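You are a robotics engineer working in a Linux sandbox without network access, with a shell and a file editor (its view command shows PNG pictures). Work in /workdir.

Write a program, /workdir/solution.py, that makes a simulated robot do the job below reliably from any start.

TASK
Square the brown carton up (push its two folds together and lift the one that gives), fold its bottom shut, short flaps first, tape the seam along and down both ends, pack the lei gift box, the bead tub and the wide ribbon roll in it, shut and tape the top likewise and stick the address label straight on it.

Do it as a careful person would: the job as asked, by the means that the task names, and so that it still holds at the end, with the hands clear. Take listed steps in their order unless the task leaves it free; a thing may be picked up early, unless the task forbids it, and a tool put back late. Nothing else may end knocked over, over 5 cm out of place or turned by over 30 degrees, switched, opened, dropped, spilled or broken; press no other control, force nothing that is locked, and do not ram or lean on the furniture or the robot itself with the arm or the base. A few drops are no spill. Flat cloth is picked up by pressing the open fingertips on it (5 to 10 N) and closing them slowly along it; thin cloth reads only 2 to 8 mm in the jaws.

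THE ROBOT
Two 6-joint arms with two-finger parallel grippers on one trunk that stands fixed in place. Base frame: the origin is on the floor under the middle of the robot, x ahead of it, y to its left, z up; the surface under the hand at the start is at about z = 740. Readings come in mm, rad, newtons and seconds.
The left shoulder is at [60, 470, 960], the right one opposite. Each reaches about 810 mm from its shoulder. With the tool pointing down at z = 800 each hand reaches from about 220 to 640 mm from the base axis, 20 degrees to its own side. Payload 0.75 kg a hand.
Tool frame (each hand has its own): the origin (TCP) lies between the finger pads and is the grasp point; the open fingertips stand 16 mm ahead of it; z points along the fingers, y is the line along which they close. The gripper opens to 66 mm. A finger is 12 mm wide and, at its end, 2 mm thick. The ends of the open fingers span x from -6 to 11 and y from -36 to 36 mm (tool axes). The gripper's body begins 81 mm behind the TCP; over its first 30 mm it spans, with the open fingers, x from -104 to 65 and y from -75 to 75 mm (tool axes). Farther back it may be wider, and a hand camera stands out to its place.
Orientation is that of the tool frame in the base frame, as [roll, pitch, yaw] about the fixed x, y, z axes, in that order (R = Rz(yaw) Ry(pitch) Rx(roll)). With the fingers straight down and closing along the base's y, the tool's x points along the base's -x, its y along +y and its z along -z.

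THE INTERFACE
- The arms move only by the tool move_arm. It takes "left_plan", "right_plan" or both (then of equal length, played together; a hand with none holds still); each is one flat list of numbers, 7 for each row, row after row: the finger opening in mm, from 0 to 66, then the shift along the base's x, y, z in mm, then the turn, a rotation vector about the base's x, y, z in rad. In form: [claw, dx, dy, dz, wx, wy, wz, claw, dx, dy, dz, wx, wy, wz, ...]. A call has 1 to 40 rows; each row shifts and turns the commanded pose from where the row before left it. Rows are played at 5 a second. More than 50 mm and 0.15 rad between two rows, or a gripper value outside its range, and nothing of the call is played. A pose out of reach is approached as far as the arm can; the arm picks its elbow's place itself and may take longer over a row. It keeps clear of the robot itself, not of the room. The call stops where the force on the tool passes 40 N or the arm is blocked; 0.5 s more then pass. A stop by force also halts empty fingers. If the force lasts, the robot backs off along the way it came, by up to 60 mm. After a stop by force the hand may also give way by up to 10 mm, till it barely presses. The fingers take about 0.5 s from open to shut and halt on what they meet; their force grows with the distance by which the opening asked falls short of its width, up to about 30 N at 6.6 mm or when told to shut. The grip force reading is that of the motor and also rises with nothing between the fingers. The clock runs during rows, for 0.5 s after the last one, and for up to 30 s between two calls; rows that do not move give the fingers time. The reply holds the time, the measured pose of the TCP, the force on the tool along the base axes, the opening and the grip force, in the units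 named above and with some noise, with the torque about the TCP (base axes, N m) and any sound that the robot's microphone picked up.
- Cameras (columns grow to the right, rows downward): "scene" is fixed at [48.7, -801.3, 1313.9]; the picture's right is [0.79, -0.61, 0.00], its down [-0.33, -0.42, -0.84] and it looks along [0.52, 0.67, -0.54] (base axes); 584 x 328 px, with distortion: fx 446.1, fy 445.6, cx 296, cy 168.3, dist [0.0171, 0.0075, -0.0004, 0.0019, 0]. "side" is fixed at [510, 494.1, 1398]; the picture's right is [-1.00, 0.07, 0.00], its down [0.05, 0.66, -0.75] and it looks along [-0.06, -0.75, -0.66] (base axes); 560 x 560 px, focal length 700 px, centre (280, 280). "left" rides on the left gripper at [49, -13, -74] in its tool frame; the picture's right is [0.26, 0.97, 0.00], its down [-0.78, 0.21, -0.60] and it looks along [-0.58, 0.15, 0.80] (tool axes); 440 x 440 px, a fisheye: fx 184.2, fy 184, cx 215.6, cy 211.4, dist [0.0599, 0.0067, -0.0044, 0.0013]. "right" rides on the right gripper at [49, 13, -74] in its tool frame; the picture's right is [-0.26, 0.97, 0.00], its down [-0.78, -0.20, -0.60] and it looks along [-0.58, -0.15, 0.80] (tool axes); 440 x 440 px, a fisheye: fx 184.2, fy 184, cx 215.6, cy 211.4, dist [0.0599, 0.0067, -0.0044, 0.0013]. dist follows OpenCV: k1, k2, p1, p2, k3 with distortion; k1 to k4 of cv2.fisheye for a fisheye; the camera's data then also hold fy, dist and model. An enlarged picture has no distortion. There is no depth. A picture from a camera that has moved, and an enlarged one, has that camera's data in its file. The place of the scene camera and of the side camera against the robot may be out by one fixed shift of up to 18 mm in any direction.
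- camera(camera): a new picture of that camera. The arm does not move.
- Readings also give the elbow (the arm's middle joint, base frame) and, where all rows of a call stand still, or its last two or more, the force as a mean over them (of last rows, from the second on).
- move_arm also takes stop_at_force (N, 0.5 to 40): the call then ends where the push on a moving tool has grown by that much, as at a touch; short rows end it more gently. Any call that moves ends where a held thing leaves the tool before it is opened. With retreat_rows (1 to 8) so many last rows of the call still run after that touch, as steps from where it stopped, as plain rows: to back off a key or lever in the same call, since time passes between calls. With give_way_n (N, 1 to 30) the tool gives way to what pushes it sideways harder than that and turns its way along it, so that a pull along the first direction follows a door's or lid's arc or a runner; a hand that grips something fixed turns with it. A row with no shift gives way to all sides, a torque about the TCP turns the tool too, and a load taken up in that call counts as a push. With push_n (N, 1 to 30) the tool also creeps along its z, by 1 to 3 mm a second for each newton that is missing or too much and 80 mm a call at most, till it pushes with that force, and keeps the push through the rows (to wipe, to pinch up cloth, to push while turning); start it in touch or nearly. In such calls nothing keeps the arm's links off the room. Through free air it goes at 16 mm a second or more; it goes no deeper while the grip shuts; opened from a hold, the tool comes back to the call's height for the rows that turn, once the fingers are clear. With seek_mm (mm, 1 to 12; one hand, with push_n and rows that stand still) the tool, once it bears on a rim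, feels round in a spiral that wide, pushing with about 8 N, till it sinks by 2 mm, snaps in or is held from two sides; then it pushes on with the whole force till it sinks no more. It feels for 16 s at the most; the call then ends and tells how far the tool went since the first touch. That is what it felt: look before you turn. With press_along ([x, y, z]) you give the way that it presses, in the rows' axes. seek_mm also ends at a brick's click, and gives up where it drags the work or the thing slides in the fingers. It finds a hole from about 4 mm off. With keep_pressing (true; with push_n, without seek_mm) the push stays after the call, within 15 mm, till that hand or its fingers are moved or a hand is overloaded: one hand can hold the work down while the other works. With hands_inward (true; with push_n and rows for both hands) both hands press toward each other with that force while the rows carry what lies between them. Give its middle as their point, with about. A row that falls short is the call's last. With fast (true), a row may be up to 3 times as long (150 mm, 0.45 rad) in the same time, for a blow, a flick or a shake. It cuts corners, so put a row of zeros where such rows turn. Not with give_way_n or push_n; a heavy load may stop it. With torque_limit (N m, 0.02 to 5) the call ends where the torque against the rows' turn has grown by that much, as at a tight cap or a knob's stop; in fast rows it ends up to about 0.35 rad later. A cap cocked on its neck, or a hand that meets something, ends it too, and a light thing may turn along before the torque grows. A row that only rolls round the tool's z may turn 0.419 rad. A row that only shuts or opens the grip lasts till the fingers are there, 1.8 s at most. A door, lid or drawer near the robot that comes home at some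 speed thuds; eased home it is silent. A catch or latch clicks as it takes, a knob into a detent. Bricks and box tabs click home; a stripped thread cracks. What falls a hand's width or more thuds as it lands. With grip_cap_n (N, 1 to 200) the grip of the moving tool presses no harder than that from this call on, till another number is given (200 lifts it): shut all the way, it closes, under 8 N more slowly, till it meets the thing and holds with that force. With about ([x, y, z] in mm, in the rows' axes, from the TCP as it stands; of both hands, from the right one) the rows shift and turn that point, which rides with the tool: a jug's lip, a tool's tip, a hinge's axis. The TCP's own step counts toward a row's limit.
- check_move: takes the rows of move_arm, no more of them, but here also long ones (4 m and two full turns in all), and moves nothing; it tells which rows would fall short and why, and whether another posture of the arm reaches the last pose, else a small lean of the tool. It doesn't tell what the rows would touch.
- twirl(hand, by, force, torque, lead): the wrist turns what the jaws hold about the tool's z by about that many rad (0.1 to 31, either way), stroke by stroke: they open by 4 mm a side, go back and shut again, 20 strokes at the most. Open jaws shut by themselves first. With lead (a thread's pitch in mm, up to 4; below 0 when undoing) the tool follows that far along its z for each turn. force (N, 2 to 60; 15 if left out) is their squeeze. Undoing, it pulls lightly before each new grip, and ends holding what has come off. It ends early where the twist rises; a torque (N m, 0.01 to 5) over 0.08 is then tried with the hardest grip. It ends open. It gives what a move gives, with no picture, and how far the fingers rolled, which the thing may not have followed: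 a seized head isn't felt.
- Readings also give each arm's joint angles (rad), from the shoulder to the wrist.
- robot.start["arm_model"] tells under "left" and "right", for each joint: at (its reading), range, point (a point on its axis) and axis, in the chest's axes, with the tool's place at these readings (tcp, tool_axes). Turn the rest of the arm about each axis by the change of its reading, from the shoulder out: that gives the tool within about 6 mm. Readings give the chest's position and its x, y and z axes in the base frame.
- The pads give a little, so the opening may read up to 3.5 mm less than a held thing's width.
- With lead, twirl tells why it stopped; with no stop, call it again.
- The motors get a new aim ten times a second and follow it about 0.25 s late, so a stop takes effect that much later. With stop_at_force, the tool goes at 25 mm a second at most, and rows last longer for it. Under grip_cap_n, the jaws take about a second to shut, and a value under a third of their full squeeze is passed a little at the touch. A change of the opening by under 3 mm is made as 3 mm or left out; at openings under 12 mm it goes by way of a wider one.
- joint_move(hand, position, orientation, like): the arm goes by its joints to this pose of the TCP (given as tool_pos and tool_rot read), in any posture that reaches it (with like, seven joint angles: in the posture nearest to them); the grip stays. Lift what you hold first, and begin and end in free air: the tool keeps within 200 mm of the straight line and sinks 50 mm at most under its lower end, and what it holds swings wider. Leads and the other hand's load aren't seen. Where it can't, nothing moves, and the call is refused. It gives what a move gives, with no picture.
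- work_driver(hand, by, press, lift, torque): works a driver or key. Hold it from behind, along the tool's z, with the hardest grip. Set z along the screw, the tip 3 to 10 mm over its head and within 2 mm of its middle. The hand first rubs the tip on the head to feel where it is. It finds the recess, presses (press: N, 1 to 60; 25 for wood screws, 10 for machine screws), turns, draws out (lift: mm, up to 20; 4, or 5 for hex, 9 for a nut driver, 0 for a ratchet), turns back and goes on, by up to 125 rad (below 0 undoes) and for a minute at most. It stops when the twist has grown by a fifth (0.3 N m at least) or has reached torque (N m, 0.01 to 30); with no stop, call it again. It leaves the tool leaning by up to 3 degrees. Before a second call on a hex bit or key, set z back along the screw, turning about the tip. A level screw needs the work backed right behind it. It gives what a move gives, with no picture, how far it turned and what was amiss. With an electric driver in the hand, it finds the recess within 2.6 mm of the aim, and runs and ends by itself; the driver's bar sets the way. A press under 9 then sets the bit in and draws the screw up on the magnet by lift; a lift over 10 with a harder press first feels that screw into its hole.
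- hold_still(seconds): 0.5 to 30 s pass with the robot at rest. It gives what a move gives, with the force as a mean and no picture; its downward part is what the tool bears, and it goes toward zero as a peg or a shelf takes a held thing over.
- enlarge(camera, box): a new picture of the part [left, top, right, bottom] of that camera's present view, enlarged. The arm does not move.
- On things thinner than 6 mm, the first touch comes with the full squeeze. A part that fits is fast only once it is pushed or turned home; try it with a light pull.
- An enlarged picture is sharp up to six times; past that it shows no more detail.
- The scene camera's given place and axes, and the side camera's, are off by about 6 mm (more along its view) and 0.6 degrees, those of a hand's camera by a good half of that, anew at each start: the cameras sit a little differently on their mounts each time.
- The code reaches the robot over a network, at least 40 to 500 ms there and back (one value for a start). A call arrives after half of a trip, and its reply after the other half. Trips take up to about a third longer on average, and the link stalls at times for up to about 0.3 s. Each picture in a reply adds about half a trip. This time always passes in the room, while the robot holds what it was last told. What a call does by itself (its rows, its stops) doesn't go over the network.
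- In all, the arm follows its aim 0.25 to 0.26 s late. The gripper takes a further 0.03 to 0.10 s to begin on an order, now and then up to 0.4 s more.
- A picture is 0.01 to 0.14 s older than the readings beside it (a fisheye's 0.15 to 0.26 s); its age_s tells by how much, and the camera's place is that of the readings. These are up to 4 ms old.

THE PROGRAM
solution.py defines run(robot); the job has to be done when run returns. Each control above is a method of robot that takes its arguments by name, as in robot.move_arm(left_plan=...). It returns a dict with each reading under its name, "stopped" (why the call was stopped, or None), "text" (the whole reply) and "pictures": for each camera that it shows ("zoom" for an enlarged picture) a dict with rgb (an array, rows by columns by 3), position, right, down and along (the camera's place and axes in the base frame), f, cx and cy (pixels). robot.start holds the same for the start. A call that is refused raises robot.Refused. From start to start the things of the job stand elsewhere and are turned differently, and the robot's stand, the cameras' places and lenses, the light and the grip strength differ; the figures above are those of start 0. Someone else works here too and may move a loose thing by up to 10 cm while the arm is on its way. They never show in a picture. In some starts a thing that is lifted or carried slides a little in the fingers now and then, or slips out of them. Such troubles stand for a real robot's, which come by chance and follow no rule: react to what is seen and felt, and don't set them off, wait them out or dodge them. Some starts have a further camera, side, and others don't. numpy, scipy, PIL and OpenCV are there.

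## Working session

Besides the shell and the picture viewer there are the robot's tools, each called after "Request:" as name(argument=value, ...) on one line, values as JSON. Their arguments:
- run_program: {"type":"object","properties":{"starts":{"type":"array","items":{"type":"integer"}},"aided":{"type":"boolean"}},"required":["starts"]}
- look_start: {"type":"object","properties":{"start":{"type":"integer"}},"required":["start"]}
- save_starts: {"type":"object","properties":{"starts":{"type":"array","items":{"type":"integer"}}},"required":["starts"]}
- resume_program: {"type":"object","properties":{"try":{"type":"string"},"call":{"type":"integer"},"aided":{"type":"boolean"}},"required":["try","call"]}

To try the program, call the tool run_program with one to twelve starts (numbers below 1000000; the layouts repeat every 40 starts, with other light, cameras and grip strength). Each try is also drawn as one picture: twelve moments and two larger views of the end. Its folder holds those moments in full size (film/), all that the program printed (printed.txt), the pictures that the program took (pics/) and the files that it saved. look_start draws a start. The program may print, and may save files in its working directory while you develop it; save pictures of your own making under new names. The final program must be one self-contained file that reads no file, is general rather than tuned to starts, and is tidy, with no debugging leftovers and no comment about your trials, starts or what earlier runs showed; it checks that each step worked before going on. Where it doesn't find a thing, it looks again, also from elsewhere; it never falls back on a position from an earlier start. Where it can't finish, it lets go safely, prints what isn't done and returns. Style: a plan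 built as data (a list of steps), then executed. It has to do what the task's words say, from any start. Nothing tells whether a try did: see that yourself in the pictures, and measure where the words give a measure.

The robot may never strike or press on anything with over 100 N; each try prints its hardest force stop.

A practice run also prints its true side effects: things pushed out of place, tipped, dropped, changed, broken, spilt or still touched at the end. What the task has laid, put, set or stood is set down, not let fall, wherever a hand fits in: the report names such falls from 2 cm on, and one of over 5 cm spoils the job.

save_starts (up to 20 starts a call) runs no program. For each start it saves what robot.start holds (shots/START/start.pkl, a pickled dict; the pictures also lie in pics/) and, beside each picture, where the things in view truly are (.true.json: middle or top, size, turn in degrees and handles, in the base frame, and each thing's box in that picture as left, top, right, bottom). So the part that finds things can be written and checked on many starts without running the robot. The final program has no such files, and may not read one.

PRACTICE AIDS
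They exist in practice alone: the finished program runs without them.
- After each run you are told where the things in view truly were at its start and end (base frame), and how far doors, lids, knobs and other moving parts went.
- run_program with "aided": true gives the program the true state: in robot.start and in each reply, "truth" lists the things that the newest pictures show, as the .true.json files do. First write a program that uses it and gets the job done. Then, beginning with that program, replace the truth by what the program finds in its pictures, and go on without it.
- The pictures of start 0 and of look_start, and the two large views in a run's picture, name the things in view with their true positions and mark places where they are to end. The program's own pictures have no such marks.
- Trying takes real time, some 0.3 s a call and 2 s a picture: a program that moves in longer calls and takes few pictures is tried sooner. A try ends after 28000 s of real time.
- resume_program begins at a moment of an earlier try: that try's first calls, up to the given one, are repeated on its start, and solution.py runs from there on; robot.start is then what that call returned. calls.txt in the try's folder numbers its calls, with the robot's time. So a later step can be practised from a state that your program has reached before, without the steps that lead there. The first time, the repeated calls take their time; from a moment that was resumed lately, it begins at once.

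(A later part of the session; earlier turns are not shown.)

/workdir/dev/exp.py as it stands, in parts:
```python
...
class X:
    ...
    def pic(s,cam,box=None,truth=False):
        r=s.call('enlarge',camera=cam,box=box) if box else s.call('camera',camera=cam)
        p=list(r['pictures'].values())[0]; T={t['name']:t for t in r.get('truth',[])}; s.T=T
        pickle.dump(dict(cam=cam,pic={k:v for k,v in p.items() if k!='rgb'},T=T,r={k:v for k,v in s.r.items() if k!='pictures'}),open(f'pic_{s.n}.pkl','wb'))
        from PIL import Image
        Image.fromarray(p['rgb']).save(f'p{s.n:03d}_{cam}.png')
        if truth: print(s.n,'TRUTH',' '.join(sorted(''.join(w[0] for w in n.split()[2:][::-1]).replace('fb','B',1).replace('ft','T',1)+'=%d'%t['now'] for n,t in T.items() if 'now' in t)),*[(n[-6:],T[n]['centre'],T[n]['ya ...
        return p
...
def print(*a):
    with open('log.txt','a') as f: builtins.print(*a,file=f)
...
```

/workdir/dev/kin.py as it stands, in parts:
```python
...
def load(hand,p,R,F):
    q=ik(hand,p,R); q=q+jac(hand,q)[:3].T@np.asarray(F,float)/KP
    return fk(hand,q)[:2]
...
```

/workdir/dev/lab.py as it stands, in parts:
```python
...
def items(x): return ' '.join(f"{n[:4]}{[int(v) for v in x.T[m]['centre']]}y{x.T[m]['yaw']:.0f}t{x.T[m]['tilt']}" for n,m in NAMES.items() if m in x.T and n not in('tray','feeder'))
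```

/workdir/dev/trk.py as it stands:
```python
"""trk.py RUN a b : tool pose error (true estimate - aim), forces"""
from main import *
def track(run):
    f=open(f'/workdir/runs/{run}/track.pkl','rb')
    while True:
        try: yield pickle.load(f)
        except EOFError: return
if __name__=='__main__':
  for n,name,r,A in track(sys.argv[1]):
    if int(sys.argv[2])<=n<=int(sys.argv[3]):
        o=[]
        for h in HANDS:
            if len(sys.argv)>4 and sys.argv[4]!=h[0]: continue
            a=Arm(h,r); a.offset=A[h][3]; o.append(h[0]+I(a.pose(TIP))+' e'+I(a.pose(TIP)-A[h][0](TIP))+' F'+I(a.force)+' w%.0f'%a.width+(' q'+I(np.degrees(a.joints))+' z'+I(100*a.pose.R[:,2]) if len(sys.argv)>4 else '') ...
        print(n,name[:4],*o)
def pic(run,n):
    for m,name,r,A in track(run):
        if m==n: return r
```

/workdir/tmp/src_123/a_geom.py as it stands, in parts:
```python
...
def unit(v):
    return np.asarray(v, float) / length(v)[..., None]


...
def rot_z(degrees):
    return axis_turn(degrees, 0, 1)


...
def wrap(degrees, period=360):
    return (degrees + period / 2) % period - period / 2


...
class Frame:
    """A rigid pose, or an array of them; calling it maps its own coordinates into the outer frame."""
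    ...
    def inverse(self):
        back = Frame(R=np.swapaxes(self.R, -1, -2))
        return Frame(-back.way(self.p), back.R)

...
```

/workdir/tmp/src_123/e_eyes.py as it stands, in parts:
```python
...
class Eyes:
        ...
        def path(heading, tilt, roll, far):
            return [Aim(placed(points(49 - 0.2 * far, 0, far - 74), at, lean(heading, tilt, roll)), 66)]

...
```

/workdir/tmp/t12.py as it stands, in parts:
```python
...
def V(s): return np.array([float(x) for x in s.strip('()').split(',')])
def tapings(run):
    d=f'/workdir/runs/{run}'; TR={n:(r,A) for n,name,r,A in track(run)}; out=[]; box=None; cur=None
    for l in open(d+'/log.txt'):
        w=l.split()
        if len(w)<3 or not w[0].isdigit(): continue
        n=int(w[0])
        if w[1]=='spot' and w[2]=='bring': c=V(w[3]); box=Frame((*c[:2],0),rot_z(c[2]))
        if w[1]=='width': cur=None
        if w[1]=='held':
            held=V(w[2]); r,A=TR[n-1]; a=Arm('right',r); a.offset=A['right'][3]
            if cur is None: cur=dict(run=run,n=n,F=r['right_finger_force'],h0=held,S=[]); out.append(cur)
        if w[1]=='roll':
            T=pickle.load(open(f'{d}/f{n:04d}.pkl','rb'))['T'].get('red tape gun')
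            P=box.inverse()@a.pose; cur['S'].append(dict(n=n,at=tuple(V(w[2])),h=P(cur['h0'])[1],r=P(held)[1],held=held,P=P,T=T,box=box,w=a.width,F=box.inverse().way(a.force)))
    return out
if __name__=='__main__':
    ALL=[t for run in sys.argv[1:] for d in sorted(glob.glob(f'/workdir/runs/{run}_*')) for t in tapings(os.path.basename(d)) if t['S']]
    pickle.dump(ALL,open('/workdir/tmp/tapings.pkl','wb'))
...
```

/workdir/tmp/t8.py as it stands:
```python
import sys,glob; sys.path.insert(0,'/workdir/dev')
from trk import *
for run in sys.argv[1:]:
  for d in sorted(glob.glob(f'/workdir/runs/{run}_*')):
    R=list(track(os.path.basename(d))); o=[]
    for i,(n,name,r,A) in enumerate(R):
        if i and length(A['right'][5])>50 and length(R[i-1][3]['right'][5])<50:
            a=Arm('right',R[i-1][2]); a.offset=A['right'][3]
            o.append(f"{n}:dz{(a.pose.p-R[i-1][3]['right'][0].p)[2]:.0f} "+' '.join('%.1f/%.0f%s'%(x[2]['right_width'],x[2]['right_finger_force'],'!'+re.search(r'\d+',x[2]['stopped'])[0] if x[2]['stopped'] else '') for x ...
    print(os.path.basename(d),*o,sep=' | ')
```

```bash
cd /workdir && python3 tmp/t8.py 123 | cut -c1-200; cat > tmp/t20.py <<'EOF'
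import sys; sys.path.insert(0,'/workdir/tmp')
from t12 import *
ALL=pickle.load(open('/workdir/tmp/tapings.pkl','rb'))
for t in ALL:
    if (t['run'][9:],t['n']) not in [('15',726),('15',817),('33',317),('35',907),('25',690),('20',546)]: continue
    print('##',t['run'],t['n'],I(t['h0']))
    for s in t['S']:
        T=s['T']; b=s['box'].inverse(); P=s['P']
        print(s['n'],I(s['at']),'held',I(s['held']),'tcp',I(P.p[:2]),'roll y%.0f'%s['r'],'tooly',I(100*P.R[:,1]),'w%.1f'%s['w'],'F',I(s['F']),T and ('yaw%.0f tilt%d'%(wrap(T['yaw']-s['box'].yaw,180),T['tilt']),I(b(T['centre'])[:2]),I(b(T['handles'][0])[:2])))
print(T)
EOF
python3 tmp/t20.py | cut -c1-170 | sed "s/'//g"
```

```text
123_start10 | 379:dz3 22.0/12 22.0/12 21.8/30 | 788:dz-1 22.0/13 22.0/12 21.8/31
123_start15 | 305:dz0 22.0/11 22.0/10 21.8/33 | 723:dz-1 22.0/10 22.5/12 22.0/32 | 814:dz2 22.2/10 22.0/9 21.8/33
123_start20 | 310:dz0 22.0/13 21.8/12 21.8/20 | 425:dz-1 22.0/12 21.8/12 21.8/20 | 543:dz-3 22.0/12 21.8/12 21.8/20 | 634:dz2 22.0/12 21.8/12 21.8/19 | 750:dz-3 22.0/12 21.8/11 21.8/20 | 840:dz1 21.8/
123_start25 | 310:dz-1 21.9/10 21.9/10 21.9/33 | 687:dz2 21.9/10 21.9/10 21.6/32
123_start27 | 310:dz-3 22.1/10 21.8/10 21.8/33 | 718:dz-2 21.8/10 21.8/10 21.8/33
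123_start30 | 312:dz-2 22.1/11 21.8/11 21.8/22 | 431:dz-0 22.0/11 21.8/11 21.8/22 | 892:dz1 22.0/11 21.8/11 21.8/23 | 940:dz-0 22.0/12 21.8/11 21.8/23
123_start31 | 320:dz-2 22.0/11 22.0/11 21.6/27 | 734:dz1 22.0/11 6.4/0!7 0.0/3 | 777:dz1 22.0/10 22.0/10 21.6/27
123_start32 | 310:dz-2 22.0/10 21.9/10 21.8/32 | 734:dz-1 22.0/10 21.9/10 21.8/32
123_start33 | 314:dz-1 21.8/10 22.5/11 22.3/31 | 426:dz-0 22.1/9 21.8/10 21.8/31 | 845:dz-1 21.8/10 21.8/10 21.8/32
123_start34 | 291:dz0 22.0/13 22.0/13 22.0/30 | 407:dz-0 22.0/12 22.3/13 22.0/29 | 799:dz-1 22.3/12 22.0/10 22.0/30
123_start35 | 303:dz0 22.2/13 22.0/12 21.8/31 | 356:dz-1 22.0/13 22.0/12 21.8/31 | 782:dz-2 22.0/13 22.0/12 21.8/31 | 904:dz-3 22.0/12 22.0/12 21.8/31
123_start8 | 317:dz-2 22.0/10 22.0/9 21.7/33 | 430:dz-4 22.0/10 14.9/0!8 0.0/0 | 465:dz-3 22.0/10 22.0/10 21.7/33
## 123_start15 726 (148,28,133)
736 (139,12) held (151,31,130) tcp (324,-2) roll y-8 tooly (-50,12,86) w22.0 F (-2,-2,-3) (yaw-3 tilt92, (288,-20), (360,-24))
739 (139,12) held (151,31,131) tcp (327,4) roll y-1 tooly (-50,11,86) w22.0 F (-3,-3,-3) (yaw-3 tilt92, (291,-13), (362,-18))
742 (125,12) held (154,19,130) tcp (309,4) roll y-6 tooly (-49,12,86) w22.0 F (10,3,-6) (yaw-2 tilt91, (275,-15), (343,-17))
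745 (125,30) held (158,14,131) tcp (305,10) roll y-3 tooly (-50,11,86) w22.2 F (8,1,-7) (yaw-2 tilt92, (272,-8), (338,-11))
748 (125,44) held (158,13,130) tcp (304,11) roll y-3 tooly (-51,11,85) w22.5 F (7,1,-8) (yaw-2 tilt92, (272,-7), (337,-10))
751 (126,72) held (154,11,134) tcp (293,15) roll y9 tooly (-60,13,79) w22.2 F (5,4,-5) (yaw-2 tilt91, (268,-3), (324,-5))
754 (126,72) held (155,12,133) tcp (291,8) roll y-0 tooly (-61,13,78) w22.2 F (4,4,-5) (yaw-2 tilt91, (265,-10), (322,-13))
757 (93,72) held (155,14,132) tcp (205,14) roll y-2 tooly (-84,12,53) w22.2 F (3,4,-4) (yaw1 tilt90, (200,-5), (227,-5))
760 (93,64) held (152,34,128) tcp (180,16) roll y-3 tooly (-93,12,35) w21.8 F (3,4,0) (yaw6 tilt87, (179,-5), (199,-2))
763 (60,64) held (157,40,122) tcp (113,20) roll y-6 tooly (-99,13,11) w21.8 F (2,4,3) (yaw26 tilt85, (126,-3), (124,5))
766 (30,64) held (161,40,117) tcp (75,27) roll y-6 tooly (-99,13,2) w21.8 F (1,2,1) (yaw53 tilt82, (91,1), (83,15))
777 (-20,64) held (165,40,112) tcp (8,33) roll y-5 tooly (-99,14,-5) w21.8 F (0,-1,3) (yaw79 tilt80, (28,7), (13,23))
780 (-65,64) held (170,40,107) tcp (-53,39) roll y-5 tooly (-98,13,-14) w21.8 F (2,-2,3) (yaw-74 tilt80, (-29,11), (-51,30))
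783 (-103,64) held (171,37,102) tcp (-99,42) roll y-8 tooly (-98,13,-17) w21.8 F (2,-3,-1) (yaw-72 tilt77, (-74,12), (-98,37))
786 (-103,64) held (187,34,81) tcp (-96,50) roll y-29 tooly (-98,13,-17) w21.5 F (2,-3,-3) (yaw-80 tilt67, (-71,12), (-96,52))
## 123_start15 817 (130,32,139)
827 (139,12) held (131,34,140) tcp (318,1) roll y1 tooly (-53,2,85) w21.8 F (-2,-1,-3) (yaw-3 tilt90, (288,-13), (359,-17))
830 (125,12) held (132,28,139) tcp (307,-4) roll y-6 tooly (-52,2,85) w22.0 F (8,1,-6) (yaw-2 tilt90, (279,-19), (348,-21))
833 (125,30) held (140,24,136) tcp (304,4) roll y-8 tooly (-52,1,85) w22.2 F (7,1,-8) (yaw0 tilt91, (277,-12), (345,-11))
836 (125,30) held (140,23,135) tcp (304,10) roll y-1 tooly (-52,1,85) w22.5 F (7,1,-7) (yaw0 tilt91, (277,-5), (344,-5))
839 (125,44) held (138,23,135) tcp (302,10) roll y-2 tooly (-53,1,85) w22.5 F (7,1,-7) (yaw1 tilt90, (276,-5), (343,-5))
842 (126,72) held (133,29,138) tcp (291,13) roll y9 tooly (-63,4,78) w22.0 F (4,3,-6) (yaw-3 tilt90, (269,-1), (329,-4))
845 (126,72) held (132,28,138) tcp (294,4) roll y1 tooly (-63,3,77) w22.0 F (3,3,-5) (yaw-2 tilt90, (272,-10), (332,-12))
848 (93,72) held (130,29,139) tcp (213,7) roll y2 tooly (-85,4,52) w22.0 F (3,4,-4) (yaw-1 tilt89, (209,-7), (240,-7))
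851 (93,64) held (128,36,138) tcp (191,5) roll y0 tooly (-94,3,35) w22.0 F (3,4,3) (yaw-1 tilt90, (194,-9), (211,-9))
854 (60,64) held (127,36,139) tcp (119,7) roll y2 tooly (-99,4,10) w22.0 F (2,3,5) (yaw3 tilt89, (135,-7), (129,-6))
857 (30,64) held (129,36,139) tcp (69,6) roll y-1 tooly (-100,3,1) w22.0 F (1,3,4) (yaw14 tilt89, (90,-8), (75,-6))
867 (-20,64) held (129,35,139) tcp (1,6) roll y-2 tooly (-100,4,-7) w22.0 F (1,-2,2) (yaw-14 tilt89, (25,-8), (4,-6))
870 (-65,64) held (129,36,137) tcp (-59,8) roll y1 tooly (-99,3,-17) w21.8 F (2,-3,5) (yaw-5 tilt90, (-30,-5), (-61,-3))
873 (-103,64) held (130,34,137) tcp (-103,10) roll y1 tooly (-98,3,-21) w21.8 F (2,-2,4) (yaw-6 tilt89, (-73,-3), (-108,-1))
876 (-133,68) held (130,32,138) tcp (-292,0) roll y-1 tooly (-45,2,-89) w21.8 F (4,-3,-4) (yaw1 tilt92, (-236,-11), (-327,-11))
879 (-133,40) held (130,32,137) tcp (-306,4) roll y1 tooly (-22,3,-98) w21.8 F (4,-3,-2) (yaw0 tilt92, (-251,-8), (-346,-8))
890 (-125,40) held (126,35,138) tcp (-301,2) roll y3 tooly (-21,3,-98) w22.0 F (-9,1,-5) (yaw1 tilt92, (-246,-9), (-341,-9))
893 (-125,4) held (127,38,139) tcp (-286,1) roll y-0 tooly (-35,3,-93) w22.0 F (-12,4,-6) (yaw0 tilt92, (-230,-11), (-323,-11))
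896 (-131,4) held (126,38,137) tcp (-291,5) roll y3 tooly (-31,2,-95) w22.0 F (1,-1,-3) (yaw0 tilt91, (-236,-7), (-330,-6))
899 (-131,4) held (127,38,138) tcp (-292,4) roll y2 tooly (-34,2,-94) w22.0 F (-6,4,-7) (yaw0 tilt91, (-236,-8), (-330,-7))
## 123_start20 546 (139,31,135)
556 (139,12) held (137,33,135) tcp (320,2) roll y1 tooly (-53,3,85) w21.8 F (0,0,-3) (yaw-3 tilt90, (283,-15), (353,-19))
559 (125,12) held (145,29,132) tcp (303,2) roll y-8 tooly (-52,2,86) w22.1 F (11,2,-5) (yaw-1 tilt90, (266,-15), (335,-16))
562 (125,12) held (143,22,131) tcp (301,10) roll y3 tooly (-51,4,86) w22.4 F (12,4,-5) (yaw-1 tilt90, (266,-7), (333,-8))
565 (125,30) held (142,7,134) tcp (296,8) roll y1 tooly (-51,2,86) w23.7 F (6,1,-7) (yaw-1 tilt92, (263,-9), (325,-11))
568 (125,44) held (142,6,132) tcp (294,7) roll y-2 tooly (-52,2,85) w23.8 F (7,1,-7) (yaw0 tilt93, (262,-11), (322,-12))
571 (126,72) held (143,8,128) tcp (281,10) roll y-1 tooly (-63,4,78) w23.4 F (1,1,-6) (yaw1 tilt92, (254,-7), (307,-8))
574 (93,72) held (145,11,129) tcp (195,19) roll y3 tooly (-86,3,51) w23.0 F (3,4,-3) (yaw3 tilt91, (187,1), (210,1))
577 (93,72) held (145,12,130) tcp (200,16) roll y-0 tooly (-86,3,51) w23.0 F (-3,-3,-5) (yaw3 tilt91, (191,-3), (215,-2))
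580 (93,64) held (143,31,127) tcp (176,16) roll y-4 tooly (-94,2,34) w22.0 F (2,3,-1) (yaw11 tilt87, (173,-5), (187,0))
583 (60,64) held (146,37,120) tcp (109,23) roll y-4 tooly (-99,3,10) w22.0 F (1,3,4) (yaw40 tilt84, (117,0), (111,10))
586 (30,64) held (151,38,115) tcp (71,27) roll y-6 tooly (-100,3,1) w22.0 F (1,3,4) (yaw73 tilt83, (83,2), (69,15))
597 (-20,64) held (161,38,106) tcp (1,34) roll y-12 tooly (-100,3,-7) w22.0 F (1,-1,3) (yaw-79 tilt80, (16,7), (-4,25))
600 (-20,64) held (163,37,106) tcp (4,43) roll y-5 tooly (-100,3,-7) w21.8 F (1,-3,-1) (yaw-80 tilt78, (19,15), (-2,36))
603 (-65,64) held (166,32,96) tcp (-57,48) roll y-8 tooly (-99,4,-16) w21.8 F (1,-1,1) (yaw-62 tilt76, (-37,19), (-67,44))
606 (-65,64) held (175,31,77) tcp (-61,55) roll y-22 tooly (-99,4,-15) w21.8 F (2,-3,-2) (yaw-73 tilt68, (-42,21), (-70,58))
## 123_start25 690 (118,33,152)
700 (139,12) held (116,35,153) tcp (321,3) roll y2 tooly (-53,2,85) w21.6 F (-1,0,-3) (yaw-1 tilt89, (282,-7), (352,-8))
703 (125,12) held (121,28,156) tcp (309,-3) roll y-5 tooly (-52,2,85) w21.6 F (11,2,-5) (yaw-1 tilt89, (271,-13), (341,-13))
706 (125,30) held (118,24,157) tcp (307,3) roll y3 tooly (-52,1,85) w21.9 F (7,0,-7) (yaw0 tilt89, (270,-6), (337,-6))
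709 (125,44) held (118,20,158) tcp (304,0) roll y-0 tooly (-53,0,85) w22.2 F (9,2,-7) (yaw0 tilt90, (269,-9), (334,-9))
712 (126,72) held (117,22,158) tcp (292,1) roll y2 tooly (-63,3,78) w21.9 F (3,2,-5) (yaw0 tilt88, (261,-9), (318,-8))
715 (93,72) held (118,24,158) tcp (211,4) roll y2 tooly (-86,3,51) w21.9 F (3,3,-4) (yaw2 tilt88, (199,-6), (228,-4))
718 (93,64) held (112,31,160) tcp (187,3) roll y5 tooly (-94,2,35) w21.6 F (3,3,2) (yaw4 tilt88, (183,-6), (199,-3))
721 (60,64) held (112,30,160) tcp (110,-1) roll y2 tooly (-99,3,10) w21.6 F (1,2,4) (yaw14 tilt88, (121,-9), (113,-6))
724 (30,64) held (113,32,160) tcp (66,-2) roll y0 tooly (-100,3,1) w21.6 F (1,3,5) (yaw59 tilt88, (81,-9), (65,-7))
736 (-20,64) held (118,34,156) tcp (-2,-2) roll y-7 tooly (-100,3,-8) w21.6 F (1,-3,6) (yaw-24 tilt88, (17,-9), (-6,-5))
739 (-65,64) held (118,34,157) tcp (-63,4) roll y1 tooly (-98,2,-17) w21.6 F (2,-2,6) (yaw-11 tilt89, (-38,-2), (-70,2))
742 (-103,64) held (118,35,156) tcp (-107,5) roll y1 tooly (-98,2,-20) w21.6 F (2,-2,6) (yaw-8 tilt89, (-79,0), (-115,2))
745 (-133,68) held (120,33,156) tcp (-297,-5) roll y-5 tooly (-45,2,-89) w21.6 F (6,-4,-4) (yaw-1 tilt91, (-238,-6), (-330,-4))
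748 (-133,40) held (120,31,157) tcp (-298,0) roll y1 tooly (-42,2,-91) w21.6 F (6,-4,-4) (yaw-1 tilt91, (-239,0), (-332,2))
759 (-125,40) held (123,43,155) tcp (-297,-1) roll y-4 tooly (-35,2,-94) w22.2 F (-9,0,-3) (yaw-1 tilt91, (-239,-1), (-332,0))
762 (-125,4) held (127,43,157) tcp (-296,2) roll y-3 tooly (-36,3,-93) w22.2 F (-4,-3,-2) (yaw-1 tilt91, (-237,1), (-330,3))
765 (-131,4) held (127,44,158) tcp (-289,10) roll y4 tooly (-41,2,-91) w22.2 F (-6,4,-6) (yaw-1 tilt90, (-231,9), (-322,11))
768 (-131,4) held (127,44,158) tcp (-293,8) roll y1 tooly (-41,2,-91) w22.2 F (5,-4,-3) (yaw-2 tilt91, (-234,6), (-325,9))
## 123_start33 317 (147,27,135)
327 (139,12) held (150,30,134) tcp (325,0) roll y-4 tooly (-50,12,86) w22.0 F (0,0,-3) (yaw-2 tilt92, (289,-12), (360,-15))
330 (125,12) held (151,30,131) tcp (311,5) roll y-4 tooly (-49,12,86) w22.0 F (11,3,-5) (yaw-2 tilt91, (274,-7), (346,-10))
333 (125,30) held (151,17,136) tcp (307,6) roll y-0 tooly (-49,12,87) w22.3 F (6,0,-7) (yaw-2 tilt91, (273,-6), (341,-8))
336 (125,44) held (152,16,135) tcp (305,6) roll y-2 tooly (-50,11,86) w22.4 F (6,1,-7) (yaw-2 tilt91, (272,-6), (338,-9))
339 (126,72) held (149,16,135) tcp (293,9) roll y5 tooly (-61,13,78) w22.4 F (2,1,-6) (yaw-2 tilt91, (268,-3), (323,-5))
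342 (93,72) held (150,15,137) tcp (207,11) roll y2 tooly (-84,12,53) w22.4 F (4,4,-3) (yaw0 tilt90, (200,-2), (228,-2))
345 (93,64) held (150,33,134) tcp (182,10) roll y-4 tooly (-93,11,35) w21.7 F (3,4,2) (yaw4 tilt88, (182,-5), (200,-2))
348 (60,64) held (152,36,129) tcp (111,15) roll y-4 tooly (-99,13,11) w21.7 F (2,3,4) (yaw23 tilt86, (124,-2), (120,6))
351 (30,64) held (156,40,125) tcp (68,20) roll y-4 tooly (-99,13,3) w21.7 F (1,3,5) (yaw48 tilt85, (85,3), (75,11))
362 (-20,64) held (158,39,122) tcp (7,22) roll y-5 tooly (-99,13,-5) w21.7 F (1,-2,2) (yaw-86 tilt85, (28,5), (11,14))
365 (-65,64) held (163,36,118) tcp (-55,27) roll y-5 tooly (-98,13,-14) w21.7 F (1,-1,4) (yaw-49 tilt84, (-30,8), (-56,21))
368 (-103,64) held (165,34,113) tcp (-103,32) roll y-5 tooly (-97,13,-18) w21.6 F (2,-2,4) (yaw-48 tilt82, (-75,10), (-105,27))
371 (-133,68) held (165,34,115) tcp (-300,24) roll y-1 tooly (-47,12,-87) w21.6 F (5,-3,-5) (yaw-7 tilt91, (-240,6), (-330,17))
374 (-133,40) held (165,34,115) tcp (-320,26) roll y-1 tooly (-21,12,-97) w21.6 F (5,-3,-3) (yaw-7 tilt93, (-259,7), (-354,19))
385 (-125,40) held (169,40,107) tcp (-307,31) roll y-8 tooly (-19,12,-97) w21.8 F (-10,4,-6) (yaw-12 tilt94, (-247,7), (-341,27))
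388 (-125,40) held (178,48,89) tcp (-292,43) roll y-15 tooly (-18,11,-98) w22.3 F (-9,5,-6) (yaw-25 tilt96, (-241,8), (-325,50))
391 (-125,40) held (181,52,80) tcp (-289,54) roll y-7 tooly (-19,12,-97) w22.5 F (-12,6,-5) (yaw-25 tilt97, (-238,20), (-322,61))
394 (-125,40) held (184,55,65) tcp (-285,62) roll y-10 tooly (-19,12,-97) w22.7 F (-12,6,-6) (yaw-28 tilt97, (-236,26), (-318,72))
397 (-125,4) held (188,50,45) tcp (-271,74) roll y-20 tooly (-24,12,-96) w22.5 F (-6,1,-1) (yaw-36 tilt94, (-227,32), (-302,87))
## 123_start35 907 (143,30,133)
917 (139,12) held (141,33,132) tcp (322,0) roll y0 tooly (-52,2,85) w21.8 F (-1,-1,-3) (yaw-4 tilt91, (286,-19), (357,-24))
920 (125,12) held (143,27,131) tcp (311,-3) roll y-3 tooly (-51,2,86) w22.0 F (12,2,-5) (yaw-4 tilt91, (277,-21), (346,-27))
923 (125,30) held (153,16,124) tcp (305,5) roll y-12 tooly (-51,1,86) w22.4 F (5,0,-7) (yaw1 tilt92, (274,-16), (339,-16))
926 (125,30) held (155,14,122) tcp (303,15) roll y-3 tooly (-52,1,86) w22.7 F (8,2,-7) (yaw1 tilt92, (273,-6), (337,-7))
929 (125,44) held (153,15,123) tcp (302,18) roll y1 tooly (-52,1,85) w22.7 F (7,1,-7) (yaw1 tilt92, (273,-4), (337,-4))
932 (126,72) held (152,15,122) tcp (290,19) roll y3 tooly (-62,3,78) w22.7 F (5,3,-6) (yaw1 tilt91, (266,-2), (322,-1))
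935 (93,72) held (150,17,123) tcp (205,22) roll y3 tooly (-85,3,52) w22.4 F (3,4,-5) (yaw5 tilt89, (200,0), (224,3))
938 (93,64) held (146,33,124) tcp (182,21) roll y1 tooly (-94,1,35) w21.8 F (3,3,0) (yaw9 tilt87, (181,-2), (198,3))
941 (60,64) held (149,36,122) tcp (115,19) roll y-2 tooly (-99,3,10) w21.8 F (2,3,5) (yaw28 tilt86, (127,-4), (122,3))
944 (30,64) held (149,36,121) tcp (73,22) roll y-1 tooly (-100,2,2) w21.8 F (2,2,4) (yaw64 tilt86, (89,-1), (75,5))
956 (-20,64) held (149,36,122) tcp (4,23) roll y2 tooly (-100,3,-6) w21.8 F (1,3,3) (yaw-59 tilt86, (23,0), (3,7))
959 (-65,64) held (151,34,120) tcp (-55,21) roll y-1 tooly (-99,2,-15) w21.8 F (2,-2,4) (yaw-24 tilt87, (-31,-1), (-61,5))
962 (-103,64) held (150,35,121) tcp (-104,22) roll y-1 tooly (-98,2,-19) w21.8 F (2,-2,4) (yaw-21 tilt86, (-78,-1), (-111,5))
965 (-133,68) held (153,34,119) tcp (-291,11) roll y-5 tooly (-46,3,-89) w21.8 F (4,-2,-4) (yaw-1 tilt91, (-237,-8), (-328,-6))
968 (-133,68) held (152,33,120) tcp (-289,17) roll y3 tooly (-45,2,-89) w21.8 F (3,-3,-3) (yaw-1 tilt91, (-236,-3), (-327,0))
971 (-133,40) held (153,34,118) tcp (-307,15) roll y-2 tooly (-22,3,-97) w21.8 F (3,-1,-3) (yaw-1 tilt91, (-254,-4), (-349,-2))
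982 (-125,40) held (159,50,100) tcp (-291,19) roll y-19 tooly (-20,2,-98) w22.7 F (-6,2,-6) (yaw-12 tilt93, (-242,-9), (-334,12))
985 (-125,40) held (160,55,96) tcp (-289,37) roll y-3 tooly (-17,2,-98) w23.1 F (-10,3,-7) (yaw-16 tilt95, (-242,6), (-332,34))
988 (-125,4) held (165,60,84) tcp (-268,39) roll y-12 tooly (-33,3,-94) w23.3 F (-9,2,-4) (yaw-21 tilt93, (-222,5), (-308,38))
991 (-125,4) held (169,62,71) tcp (-268,49) roll y-15 tooly (-30,2,-95) w23.3 F (-10,3,-4) (yaw-22 tilt93, (-224,13), (-309,49))
994 (-125,4) held (170,63,69) tcp (-270,63) roll y-2 tooly (-26,2,-96) w23.5 F (-6,0,-1) (yaw-22 tilt93, (-226,27), (-311,64))
997 (-131,4) held (170,65,67) tcp (-273,67) roll y1 tooly (-26,2,-97) w23.5 F (4,-3,-3) (yaw-22 tilt94, (-229,32), (-314,68))
{name: red tape gun, centre: [227.0, -4.0, 901.0], size: [307.0, 125.0, 58.0], yaw: -69.0, tilt: 94, foot_top_z: [781.0, 1022.0], handles: [[195.0, 83.0, 
```

```bash
cd /workdir && cat > tmp/t21.py <<'EOF'
import sys; sys.path.insert(0,'/workdir/tmp')
from t12 import *
import re
for run in sys.argv[1:]:
  for d in sorted(glob.glob(f'/workdir/runs/{run}_*')):
    L=[l.split() for l in open(d+'/log.txt')]; tp=[(int(w[0]),V(w[2])) for w in L if len(w)==3 and w[1]=='tape']
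    for t in tapings(os.path.basename(d)):
        S=[s for s in t['S'] if s['at'][0]==-125]
        if not S: continue
        res=next((v for n,v in tp if n>S[-1]['n']),None); o=[]
        for s in S[:1]+S[-1:]:
            T=s['T']; b=s['box'].inverse(); R=s['P'](s['held']); C=pickle.load(open(f"{d}/f{s['n']:04d}.pkl",'rb'))['T'].get('brown carton')
            o+=[I([R[0],R[1],R[2]-792.5]),'yaw%.0f'%wrap(T['yaw']-(C['yaw'] if C else s['box'].yaw),180)+'?'*(not C),'F%.0f'%s['F'][0],'|']
        print(d[-11:].replace('_start',' '),t['n'],len(S),*o,res is not None and I(res[14:17]))
EOF
python3 tmp/t21.py 122 123 | cut -c1-140
```

```text
122 14 370 2 (-128,0,112) yaw-1 F-14 | (-129,0,71) yaw-1 F-8 | (115,114,113)
122 14 880 2 (-129,-4,34) yaw-1 F-14 | (-131,-2,-8) yaw-3 F-12 | (82,75,71)
122 16 293 2 (-127,-2,114) yaw-1 F-13 | (-128,1,71) yaw-1 F-6 | (114,108,109)
122 17 350 2 (-127,-2,111) yaw-2 F-14 | (-127,0,69) yaw-2 F-7 | (111,110,109)
122 17 733 2 (-128,2,35) yaw-1 F-8 | (-128,1,-8) yaw-1 F-12 | (74,68,61)
122 18 338 2 (-129,-8,113) yaw-3 F-13 | (-125,1,68) yaw-3 F-6 | (107,105,105)
122 18 817 3 (-134,-10,33) yaw-5 F-7 | (-134,-4,-1) yaw-7 F-6 | (87,79,75)
122 19 313 4 (-131,-20,96) yaw-12 F-10 | (-134,-1,70) yaw-17 F-6 | (118,111,11)
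122 21 310 2 (-130,0,109) yaw-2 F-10 | (-130,-1,68) yaw-2 F-9 | (115,109,106)
122 21 681 2 (-126,0,33) yaw-1 F-13 | (-127,0,-7) yaw-1 F-12 | (107,101,105)
122 22 318 2 (-130,-15,108) yaw-29 F-11 | (-139,-29,109) yaw-37 F-5 | (5,1,-9)
122 22 427 5 (-122,-24,95) yaw-24 F-8 | (-138,-25,78) yaw-36 F-4 | (103,6,2)
122 22 543 4 (-124,-24,97) yaw-19 F-3 | (-129,-14,70) yaw-30 F-4 | (111,-1,3)
122 22 806 6 (-123,-23,94) yaw-16 F-8 | (-132,-24,63) yaw-33 F-5 | (101,0,-4)
122 22 923 2 (-125,-4,106) yaw-1 F-7 | (-125,0,66) yaw-1 F-6 | (114,106,109)
122 22 1324 5 (-132,-7,20) yaw-5 F-9 | (-135,-4,-4) yaw-21 F-7 | (74,67,41)
122 23 337 2 (-125,-5,106) yaw-1 F-14 | (-123,3,69) yaw-1 F-3 | (118,112,116)
122 23 725 2 (-127,1,30) yaw-2 F-2 | (-126,2,-9) yaw-2 F-0 | (86,81,78)
122 24 312 2 (-128,-5,110) yaw-2 F-15 | (-128,2,69) yaw-2 F-6 | (122,118,116)
122 24 736 2 (-131,-3,37) yaw0 F-14 | (-132,0,-7) yaw-2 F-12 | (91,86,80)
122 26 300 2 (-124,-4,107) yaw-2 F-10 | (-123,2,67) yaw-2 F-7 | (116,112,112)
122 26 740 2 (-127,-3,36) yaw-3 F-10 | (-126,-4,-11) yaw-5 F-10 | (98,91,84)
122 28 308 2 (-127,1,95) yaw-2 F-11 | (-128,2,67) yaw-1 F-13 | (111,111,109)
122 28 749 2 (-126,-2,31) yaw-1 F-11 | (-124,-3,-16) yaw-1 F-9 | (94,88,85)
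122 29 311 2 (-128,-4,109) yaw-2 F-15 | (-130,1,67) yaw-2 F-4 | (119,129,126)
122 29 697 2 (-127,5,42) yaw-2 F-13 | (-128,1,-8) yaw-3 F-9 | (94,87,75)
123 10 382 3 (-127,-6,109) yaw1 F-9 | (-127,1,74) yaw-1 F-7 | (108,97,98)
123 10 791 2 (-127,-3,41) yaw2 F-11 | (-126,-2,1) yaw2 F-7 | (90,88,81)
123 15 308 3 (-132,-8,105) yaw-2 F-10 | (-131,0,70) yaw-3 F-7 | (93,98,93)
123 15 817 2 (-125,3,39) yaw3 F-9 | (-123,0,-2) yaw2 F-12 | (100,100,99)
123 20 313 2 (-127,-1,111) yaw1 F-9 | (-126,-5,64) yaw0 F-8 | (5,0,0)
123 20 428 2 (-127,-3,104) yaw-1 F-8 | (-129,-3,61) yaw-2 F-7 | (99,8,-1)
123 20 637 2 (-130,4,99) yaw-1 F-6 | (-130,1,69) yaw0 F-10 | (109,11,1)
123 20 843 2 (-127,-3,103) yaw-1 F-11 | (-124,0,61) yaw-1 F-13 | (96,89,91)
123 20 1335 2 (-126,-1,26) yaw1 F-8 | (-125,1,-7) yaw2 F-10 | (59,55,55)
123 25 313 2 (-124,-3,110) yaw0 F-12 | (-124,0,75) yaw-1 F-7 | (108,113,113)
123 25 690 2 (-127,-4,32) yaw0 F-9 | (-122,-3,-2) yaw0 F-4 | (78,75,71)
123 27 313 2 (-129,-6,107) yaw-1 F-14 | (-127,1,71) yaw-2 F-5 | (103,100,93)
123 27 721 2 (-128,1,40) yaw1 F-7 | (-128,1,-7) yaw0 F-11 | (59,54,54)
123 30 315 5 (-128,-11,98) yaw-16 F-10 | (-132,-9,76) yaw-23 F-8 | (115,109,15)
123 30 943 2 (-129,0,33) yaw2 F-9 | (-129,1,-6) yaw1 F-10 | (113,110,106)
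123 31 323 2 (-127,0,109) yaw1 F-8 | (-129,-2,69) yaw-1 F-5 | (119,113,111)
123 31 780 2 (-125,-4,34) yaw1 F-11 | (-128,3,-3) yaw1 F-11 | (89,81,77)
123 32 313 2 (-128,-5,109) yaw-1 F-9 | (-129,-4,72) yaw-1 F-6 | (110,107,105)
123 32 737 4 (-126,-1,37) yaw2 F-8 | (-130,-3,6) yaw-12 F-6 | (71,66,59)
123 33 317 5 (-124,-8,111) yaw-11 F-10 | (-125,-20,79) yaw-35 F-6 | (-1,-2,-1)
123 33 429 2 (-123,-6,111) yaw0 F-13 | (-122,1,71) yaw-1 F-7 | (112,111,107)
123 33 848 3 (-128,-6,37) yaw1 F-11 | (-126,-6,-1) yaw-11 F-10 | (100,97,94)
123 34 294 2 (-132,-3,111) yaw-1 F-14 | (-135,-2,68) yaw-1 F-6 | (0,-3,-2)
123 34 410 2 (-126,0,110) yaw-1 F-13 | (-128,-3,68) yaw-2 F-7 | (115,113,109)
123 34 802 2 (-130,-7,35) yaw1 F-13 | (-133,-2,-3) yaw0 F-11 | (94,92,86)
123 35 359 2 (-131,-7,107) yaw-2 F-12 | (-130,-2,69) yaw-2 F-7 | (108,108,107)
123 35 785 5 (-127,-7,34) yaw-1 F-8 | (-128,-8,44) yaw-22 F-12 | (94,0,39)
123 35 907 5 (-122,-19,25) yaw-11 F-6 | (-122,-2,3) yaw-20 F-6 | (102,100,42)
/123 8 320 2 (-134,-4,106) yaw1 F-13 | (-132,-4,62) yaw-1 F-8 | (91,-2,-2)
/123 8 468 2 (-122,-2,106) yaw1 F-10 | (-122,-4,67) yaw-1 F-7 | (113,113,112)
```

```bash
cd /workdir && cat > tmp/t22.py <<'EOF'
import sys; sys.path.insert(0,'/workdir/tmp')
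from t12 import *
for run in sys.argv[1:]:
  for d in sorted(glob.glob(f'/workdir/runs/{run}_*')):
    L=[l.split() for l in open(d+'/log.txt')]; tp=[(int(w[0]),V(w[2])) for w in L if len(w)==3 and w[1]=='tape']
    for t in tapings(os.path.basename(d)):
        S=[s for s in t['S'] if s['at'][0]==-125]
        if len(S)!=2 or S[0]['P'](S[0]['held'])[2]<870: continue
        res=next((v for n,v in tp if n>S[-1]['n']),None); o=[]
        for s in S:
            TT=pickle.load(open(f"{d}/f{s['n']:04d}.pkl",'rb'))['T']; T=s['T']; b=s['box'].inverse()
            W=[TT[k] for k in('brown carton left wall','brown carton right wall') if k in TT]; w=min(W,key=lambda w:b(w['centre'])[0]); C=TT['brown carton']
            yaw=s['box'].yaw+wrap(C['yaw']-s['box'].yaw,180); F=Frame(w['centre'],rot_z(yaw)).inverse()
            c,h=F(T['centre']),F(T['handles'][0]); x=unit(c-h); ang=np.arctan2(17,94.5); y=unit(np.cross((0,-1,0),x)); gx=np.cos(ang)*x-np.sin(ang)*y; gy=np.sin(ang)*x+np.cos(ang)*y
            o+=[I(c+141.5*gx-50.5*gy),'wall',I(b(w['centre'])),'yaw%.0f'%(yaw-s['box'].yaw),'t%d'%C['tilt'],'a%.0f'%w['now'],'el%.0f'%np.degrees(np.arcsin(-gx[2])),'gt%d'%T['tilt'],'|']
        print(d[-11:].replace('_start',' '),t['n'],*o,res is not None and I(res[14:17]))
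EOF
python3 tmp/t22.py 122 123 | cut -c1-180
```

```text
122 14 370 (-13,-9,37) wall (-117,1,866) yaw1 t90 a89 el11 gt92 | (-14,-13,-4) wall (-117,2,866) yaw1 t90 a89 el14 gt92 | (115,114,113)
122 16 293 (-14,-7,35) wall (-116,-3,866) yaw0 t90 a89 el11 gt91 | (-14,-4,-9) wall (-116,-3,866) yaw0 t90 a89 el15 gt92 | (114,108,109)
122 17 350 (-14,-7,35) wall (-117,2,866) yaw0 t90 a88 el12 gt89 | (-15,-7,-7) wall (-117,3,866) yaw0 t90 a88 el16 gt90 | (111,110,109)
122 18 338 (-14,-10,38) wall (-113,-6,866) yaw1 t90 a89 el13 gt93 | (-14,-3,-5) wall (-113,-6,866) yaw1 t90 a89 el16 gt94 | (107,105,105)
122 21 310 (-14,-8,38) wall (-112,7,866) yaw1 t90 a89 el11 gt91 | (-14,-8,-3) wall (-112,7,866) yaw1 t90 a89 el15 gt91 | (115,109,106)
122 22 318 (-26,-46,30) wall (-121,2,866) yaw2 t90 a89 el16 gt93 | (-31,-50,35) wall (-121,2,866) yaw2 t90 a88 el18 gt94 | (5,1,-9)
122 22 923 (-13,-16,32) wall (-112,3,866) yaw0 t90 a88 el15 gt93 | (-14,-14,-9) wall (-112,3,866) yaw0 t90 a88 el20 gt94 | (114,106,109)
122 23 337 (-14,-10,34) wall (-115,-4,866) yaw-1 t90 a88 el13 gt91 | (-14,-4,-4) wall (-115,-4,866) yaw-1 t90 a89 el16 gt92 | (118,112,116)
122 24 312 (-15,-12,36) wall (-115,-1,866) yaw0 t90 a88 el14 gt92 | (-15,-7,-5) wall (-115,-1,866) yaw0 t90 a88 el17 gt93 | (122,118,116)
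122 26 300 (-13,-11,33) wall (-116,1,866) yaw0 t90 a88 el12 gt90 | (-13,-6,-7) wall (-117,1,866) yaw0 t90 a88 el17 gt91 | (116,112,112)
122 28 308 (-13,-7,23) wall (-119,-6,866) yaw1 t90 a88 el16 gt91 | (-14,-7,-8) wall (-119,-6,866) yaw1 t90 a88 el20 gt92 | (111,111,109)
122 29 311 (-14,-3,39) wall (-114,-1,866) yaw1 t90 a89 el12 gt91 | (-13,1,-2) wall (-114,-1,866) yaw1 t90 a89 el15 gt92 | (119,129,126)
123 20 313 (-14,-21,38) wall (-115,7,866) yaw-2 t90 a89 el11 gt92 | (-14,-25,-8) wall (-115,7,866) yaw-2 t90 a89 el17 gt93 | (5,0,0)
123 20 428 (-14,-19,30) wall (-119,1,866) yaw-1 t90 a89 el14 gt93 | (-14,-20,-12) wall (-119,1,866) yaw-1 t90 a89 el19 gt94 | (99,8,-1)
123 20 637 (-14,-17,26) wall (-120,5,866) yaw0 t90 a89 el17 gt92 | (-13,-18,-3) wall (-120,5,866) yaw0 t90 a89 el19 gt92 | (109,11,1)
123 20 843 (-14,-16,29) wall (-117,1,866) yaw-1 t90 a89 el14 gt92 | (-14,-12,-12) wall (-117,1,866) yaw-1 t90 a89 el20 gt92 | (96,89,91)
123 25 313 (-14,-11,34) wall (-108,3,866) yaw-1 t90 a89 el12 gt92 | (-14,-8,-2) wall (-108,3,866) yaw-1 t90 a89 el15 gt92 | (108,113,113)
123 27 313 (-14,-16,35) wall (-119,6,866) yaw1 t90 a88 el13 gt91 | (-14,-11,-2) wall (-119,6,866) yaw1 t90 a88 el16 gt91 | (103,100,93)
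123 31 323 (-14,-9,35) wall (-117,2,866) yaw0 t90 a88 el13 gt93 | (-13,-13,-4) wall (-117,2,866) yaw0 t90 a88 el17 gt93 | (119,113,111)
123 32 313 (-14,-16,31) wall (-116,2,866) yaw0 t90 a89 el14 gt93 | (-15,-12,-5) wall (-116,2,866) yaw0 t90 a89 el17 gt93 | (110,107,105)
123 33 429 (-14,-15,35) wall (-106,4,866) yaw0 t90 a90 el12 gt92 | (-15,-8,-5) wall (-106,4,866) yaw0 t90 a90 el16 gt93 | (112,111,107)
123 34 294 (-14,-25,34) wall (-115,8,866) yaw-1 t90 a89 el11 gt94 | (-14,-22,-7) wall (-115,8,866) yaw-1 t90 a89 el15 gt94 | (0,-3,-2)
123 34 410 (-13,-17,35) wall (-110,3,866) yaw0 t90 a89 el11 gt95 | (-14,-22,-8) wall (-110,3,866) yaw0 t90 a89 el16 gt97 | (115,113,109)
123 35 359 (-14,-21,34) wall (-115,3,866) yaw0 t90 a88 el13 gt93 | (-15,-16,-5) wall (-115,3,866) yaw0 t90 a88 el16 gt93 | (108,108,107)
/123 8 320 (-15,-18,32) wall (-122,2,866) yaw0 t90 a89 el12 gt92 | (-15,-20,-12) wall (-122,2,866) yaw0 t90 a89 el16 gt92 | (91,-2,-2)
/123 8 468 (-14,-14,30) wall (-110,-1,866) yaw-1 t90 a89 el14 gt92 | (-14,-18,-7) wall (-110,-1,866) yaw-1 t90 a89 el17 gt92 | (113,113,112)
```

```bash
cd /workdir && cat > tmp/t23.py <<'EOF'
import sys; sys.path.insert(0,'/workdir/tmp')
from t12 import *
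first=True
for run in sys.argv[1:]:
  A={}
  for d in sorted(glob.glob(f'/workdir/runs/{run}_*')):
    if first:
        for f in sorted(glob.glob(d+'/f0*.pkl'))[:6]:
            T=pickle.load(open(f,'rb'))['T'].get('red tape gun')
            if T and first: print(T); first=False
    for t in tapings(os.path.basename(d)):
        E={int(w[0]):w for w in map(str.split,open(d+'/log.txt')) if len(w)>4 and w[1]=='held'}
        for s in t['S']:
            if abs(s['h']-s['r'])>10 or not s['T']: continue
            TT=pickle.load(open(f"{d}/f{s['n']:04d}.pkl",'rb'))['T']; T=s['T']; b=s['box'].inverse()
            ec,eh=[b.way(V(x+')')) for x in E[s['n']][4][3:].split(')')[:2]]
            c,h=b(T['centre']),b(T['handles'][0]); R=s['P'](s['held'])
            C=TT.get('brown carton'); cy=np.nan
            if C:
                F=b@Frame(C['centre'],rot_z(s['box'].yaw+wrap(C['yaw']-s['box'].yaw,180))); cy=F.inverse()((R[0],0,F.p[2]))[1]; cy=-(cy-np.sign(cy)*76.6)
            A.setdefault(s['at'],[]).append([R[1],ec[1],eh[1],c[1]+(c[1]-h[1])*1.5,cy])
  print(run,'est roller y, err centre, err handle, true roller, true seam')
  for k,v in A.items(): print(' ',I(k),len(v),np.nanmean(v,0),np.nanstd(v,0))
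EOF
python3 tmp/t23.py 122 123 | cut -c1-400
```

```text
{'name': 'red tape gun', 'centre': [455.0, -497.0, 769.0], 'size': [307.0, 125.0, 58.0], 'yaw': 2.0, 'tilt': 0, 'foot_top_z': [740.0, 798.0], 'handles': [[363.0, -517.0, 769.0]]}
122 est roller y, err centre, err handle, true roller, true seam
  (139,12) 30 [ 0.3  2.6  1.1 -5.6 -1.1] [2.5 4.4 4.7 4.3 4.4]
  (125,12) 29 [-2.   2.9  1.8 -7.7 -1.1] [1.4 4.2 4.6 4.2 4.3]
  (125,30) 30 [-3.2  3.   2.  -6.2 -1. ] [2.4 4.1 4.5 4.1 4.3]
  (125,44) 25 [-0.9  2.9  1.7 -4.3 -1.3] [2.4 4.3 4.7 4.5 4.5]
  (126,72) 29 [ 3.   2.7  0.9 -2.  -1.4] [2.5 4.9 5.2 5.9 4.7]
  (93,72) 40 [ 2.3  2.4  1.  -3.3 -1. ] [3.2 4.6 4.8 6.9 4.1]
  (93,64) 26 [-0.8  2.7  1.1 -7.9 -0.9] [2.6 4.3 4.8 5.4 4.3]
  (60,64) 25 [ 0.7  2.9  1.5 -6.6 -0.8] [2.1 4.1 4.5 4.2 4.2]
  (30,64) 26 [ 0.4  3.1  1.6 -8.  -0.8] [2.  3.8 4.  4.4 4. ]
  (-20,64) 26 [-1.3  3.   2.1 -8.6 -0.3] [2.9 3.7 3.9 4.4 4.1]
  (-65,64) 24 [ 0.4  3.9  2.8 -7.1 -0.2] [2.  3.6 3.6 5.  4. ]
  (-103,64) 24 [-0.2  3.6  2.9 -7.5 -0.1] [1.5 3.3 3.4 4.5 4. ]
  (-133,68) 26 [-1.8  3.6  2.8 -9.   0.1] [2.1 2.7 2.4 4.1 3.7]
  (-133,40) 25 [-0.4  3.5  2.4 -8.2  0.1] [1.8 2.5 2.4 4.1 3.8]
  (-125,40) 21 [ -2.6   3.2   2.3 -10.4  -0.4] [3.3 3.1 3.2 6.2 4.3]
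  (-125,4) 19 [ 0.3  3.5  3.  -7.8 -0.3] [1.8 3.4 3.6 4.4 4.6]
  (-131,4) 24 [ 1.   3.5  2.9 -6.5  0.1] [1.1 3.1 3.7 4.4 4.8]
123 est roller y, err centre, err handle, true roller, true seam
  (139,12) 35 [-0.6  5.7  4.2 -9.1 -3.8] [2.8 3.3 3.6 3.4 2.8]
  (125,12) 40 [ -3.4   5.8   4.8 -10.5  -3.3] [3.  3.3 3.9 4.2 2.7]
  (125,30) 29 [-2.9  5.6  4.8 -8.2 -3.4] [2.6 3.4 4.  3.4 2.8]
  (125,44) 24 [-0.8  5.8  5.  -6.5 -3.8] [1.9 3.5 3.9 3.6 2.6]
  (126,72) 35 [ 3.4  5.1  4.  -3.5 -3.4] [2.5 3.5 4.1 4.4 2.7]
  (93,72) 43 [ 2.3  4.5  3.3 -4.8 -2.6] [3.3 3.7 4.1 5.1 2.5]
  (93,64) 31 [-0.7  4.   2.5 -9.2 -2.5] [2.6 3.6 3.7 4.7 2.6]
  (60,64) 27 [ 0.2  3.7  2.  -8.6 -2. ] [2.  3.5 4.  4.6 2.7]
  (30,64) 27 [ 0.1  3.9  2.2 -8.8 -1.8] [1.3 3.7 3.9 4.4 2.6]
  (-20,64) 27 [ -1.5   3.9   2.1 -10.3  -0.9] [2.1 3.5 3.8 4.8 2.4]
  (-65,64) 27 [ 0.6  3.6  2.  -8.3 -0.4] [2.1 3.4 3.9 4.6 2.4]
  (-103,64) 27 [-0.1  3.6  1.8 -8.8  0.2] [1.5 3.2 3.7 3.7 2.4]
  (-133,68) 32 [-1.9  3.   1.6 -9.6  0.7] [2.1 3.3 3.8 3.2 2.2]
  (-133,40) 29 [-1.1  3.   1.7 -8.6  0.7] [1.5 3.1 3.5 3.6 2.3]
  (-125,40) 25 [ -2.3   2.7   1.4 -10.7   2.2] [2.9 2.7 3.1 5.2 2.9]
  (-125,4) 22 [ -1.    3.2   1.2 -11.6   2.2] [2.1 2.7 3.1 6.  3. ]
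  (-131,4) 26 [ 0.9  3.   1.1 -7.9  2. ] [1.6 2.5 3.5 5.6 3. ]
```

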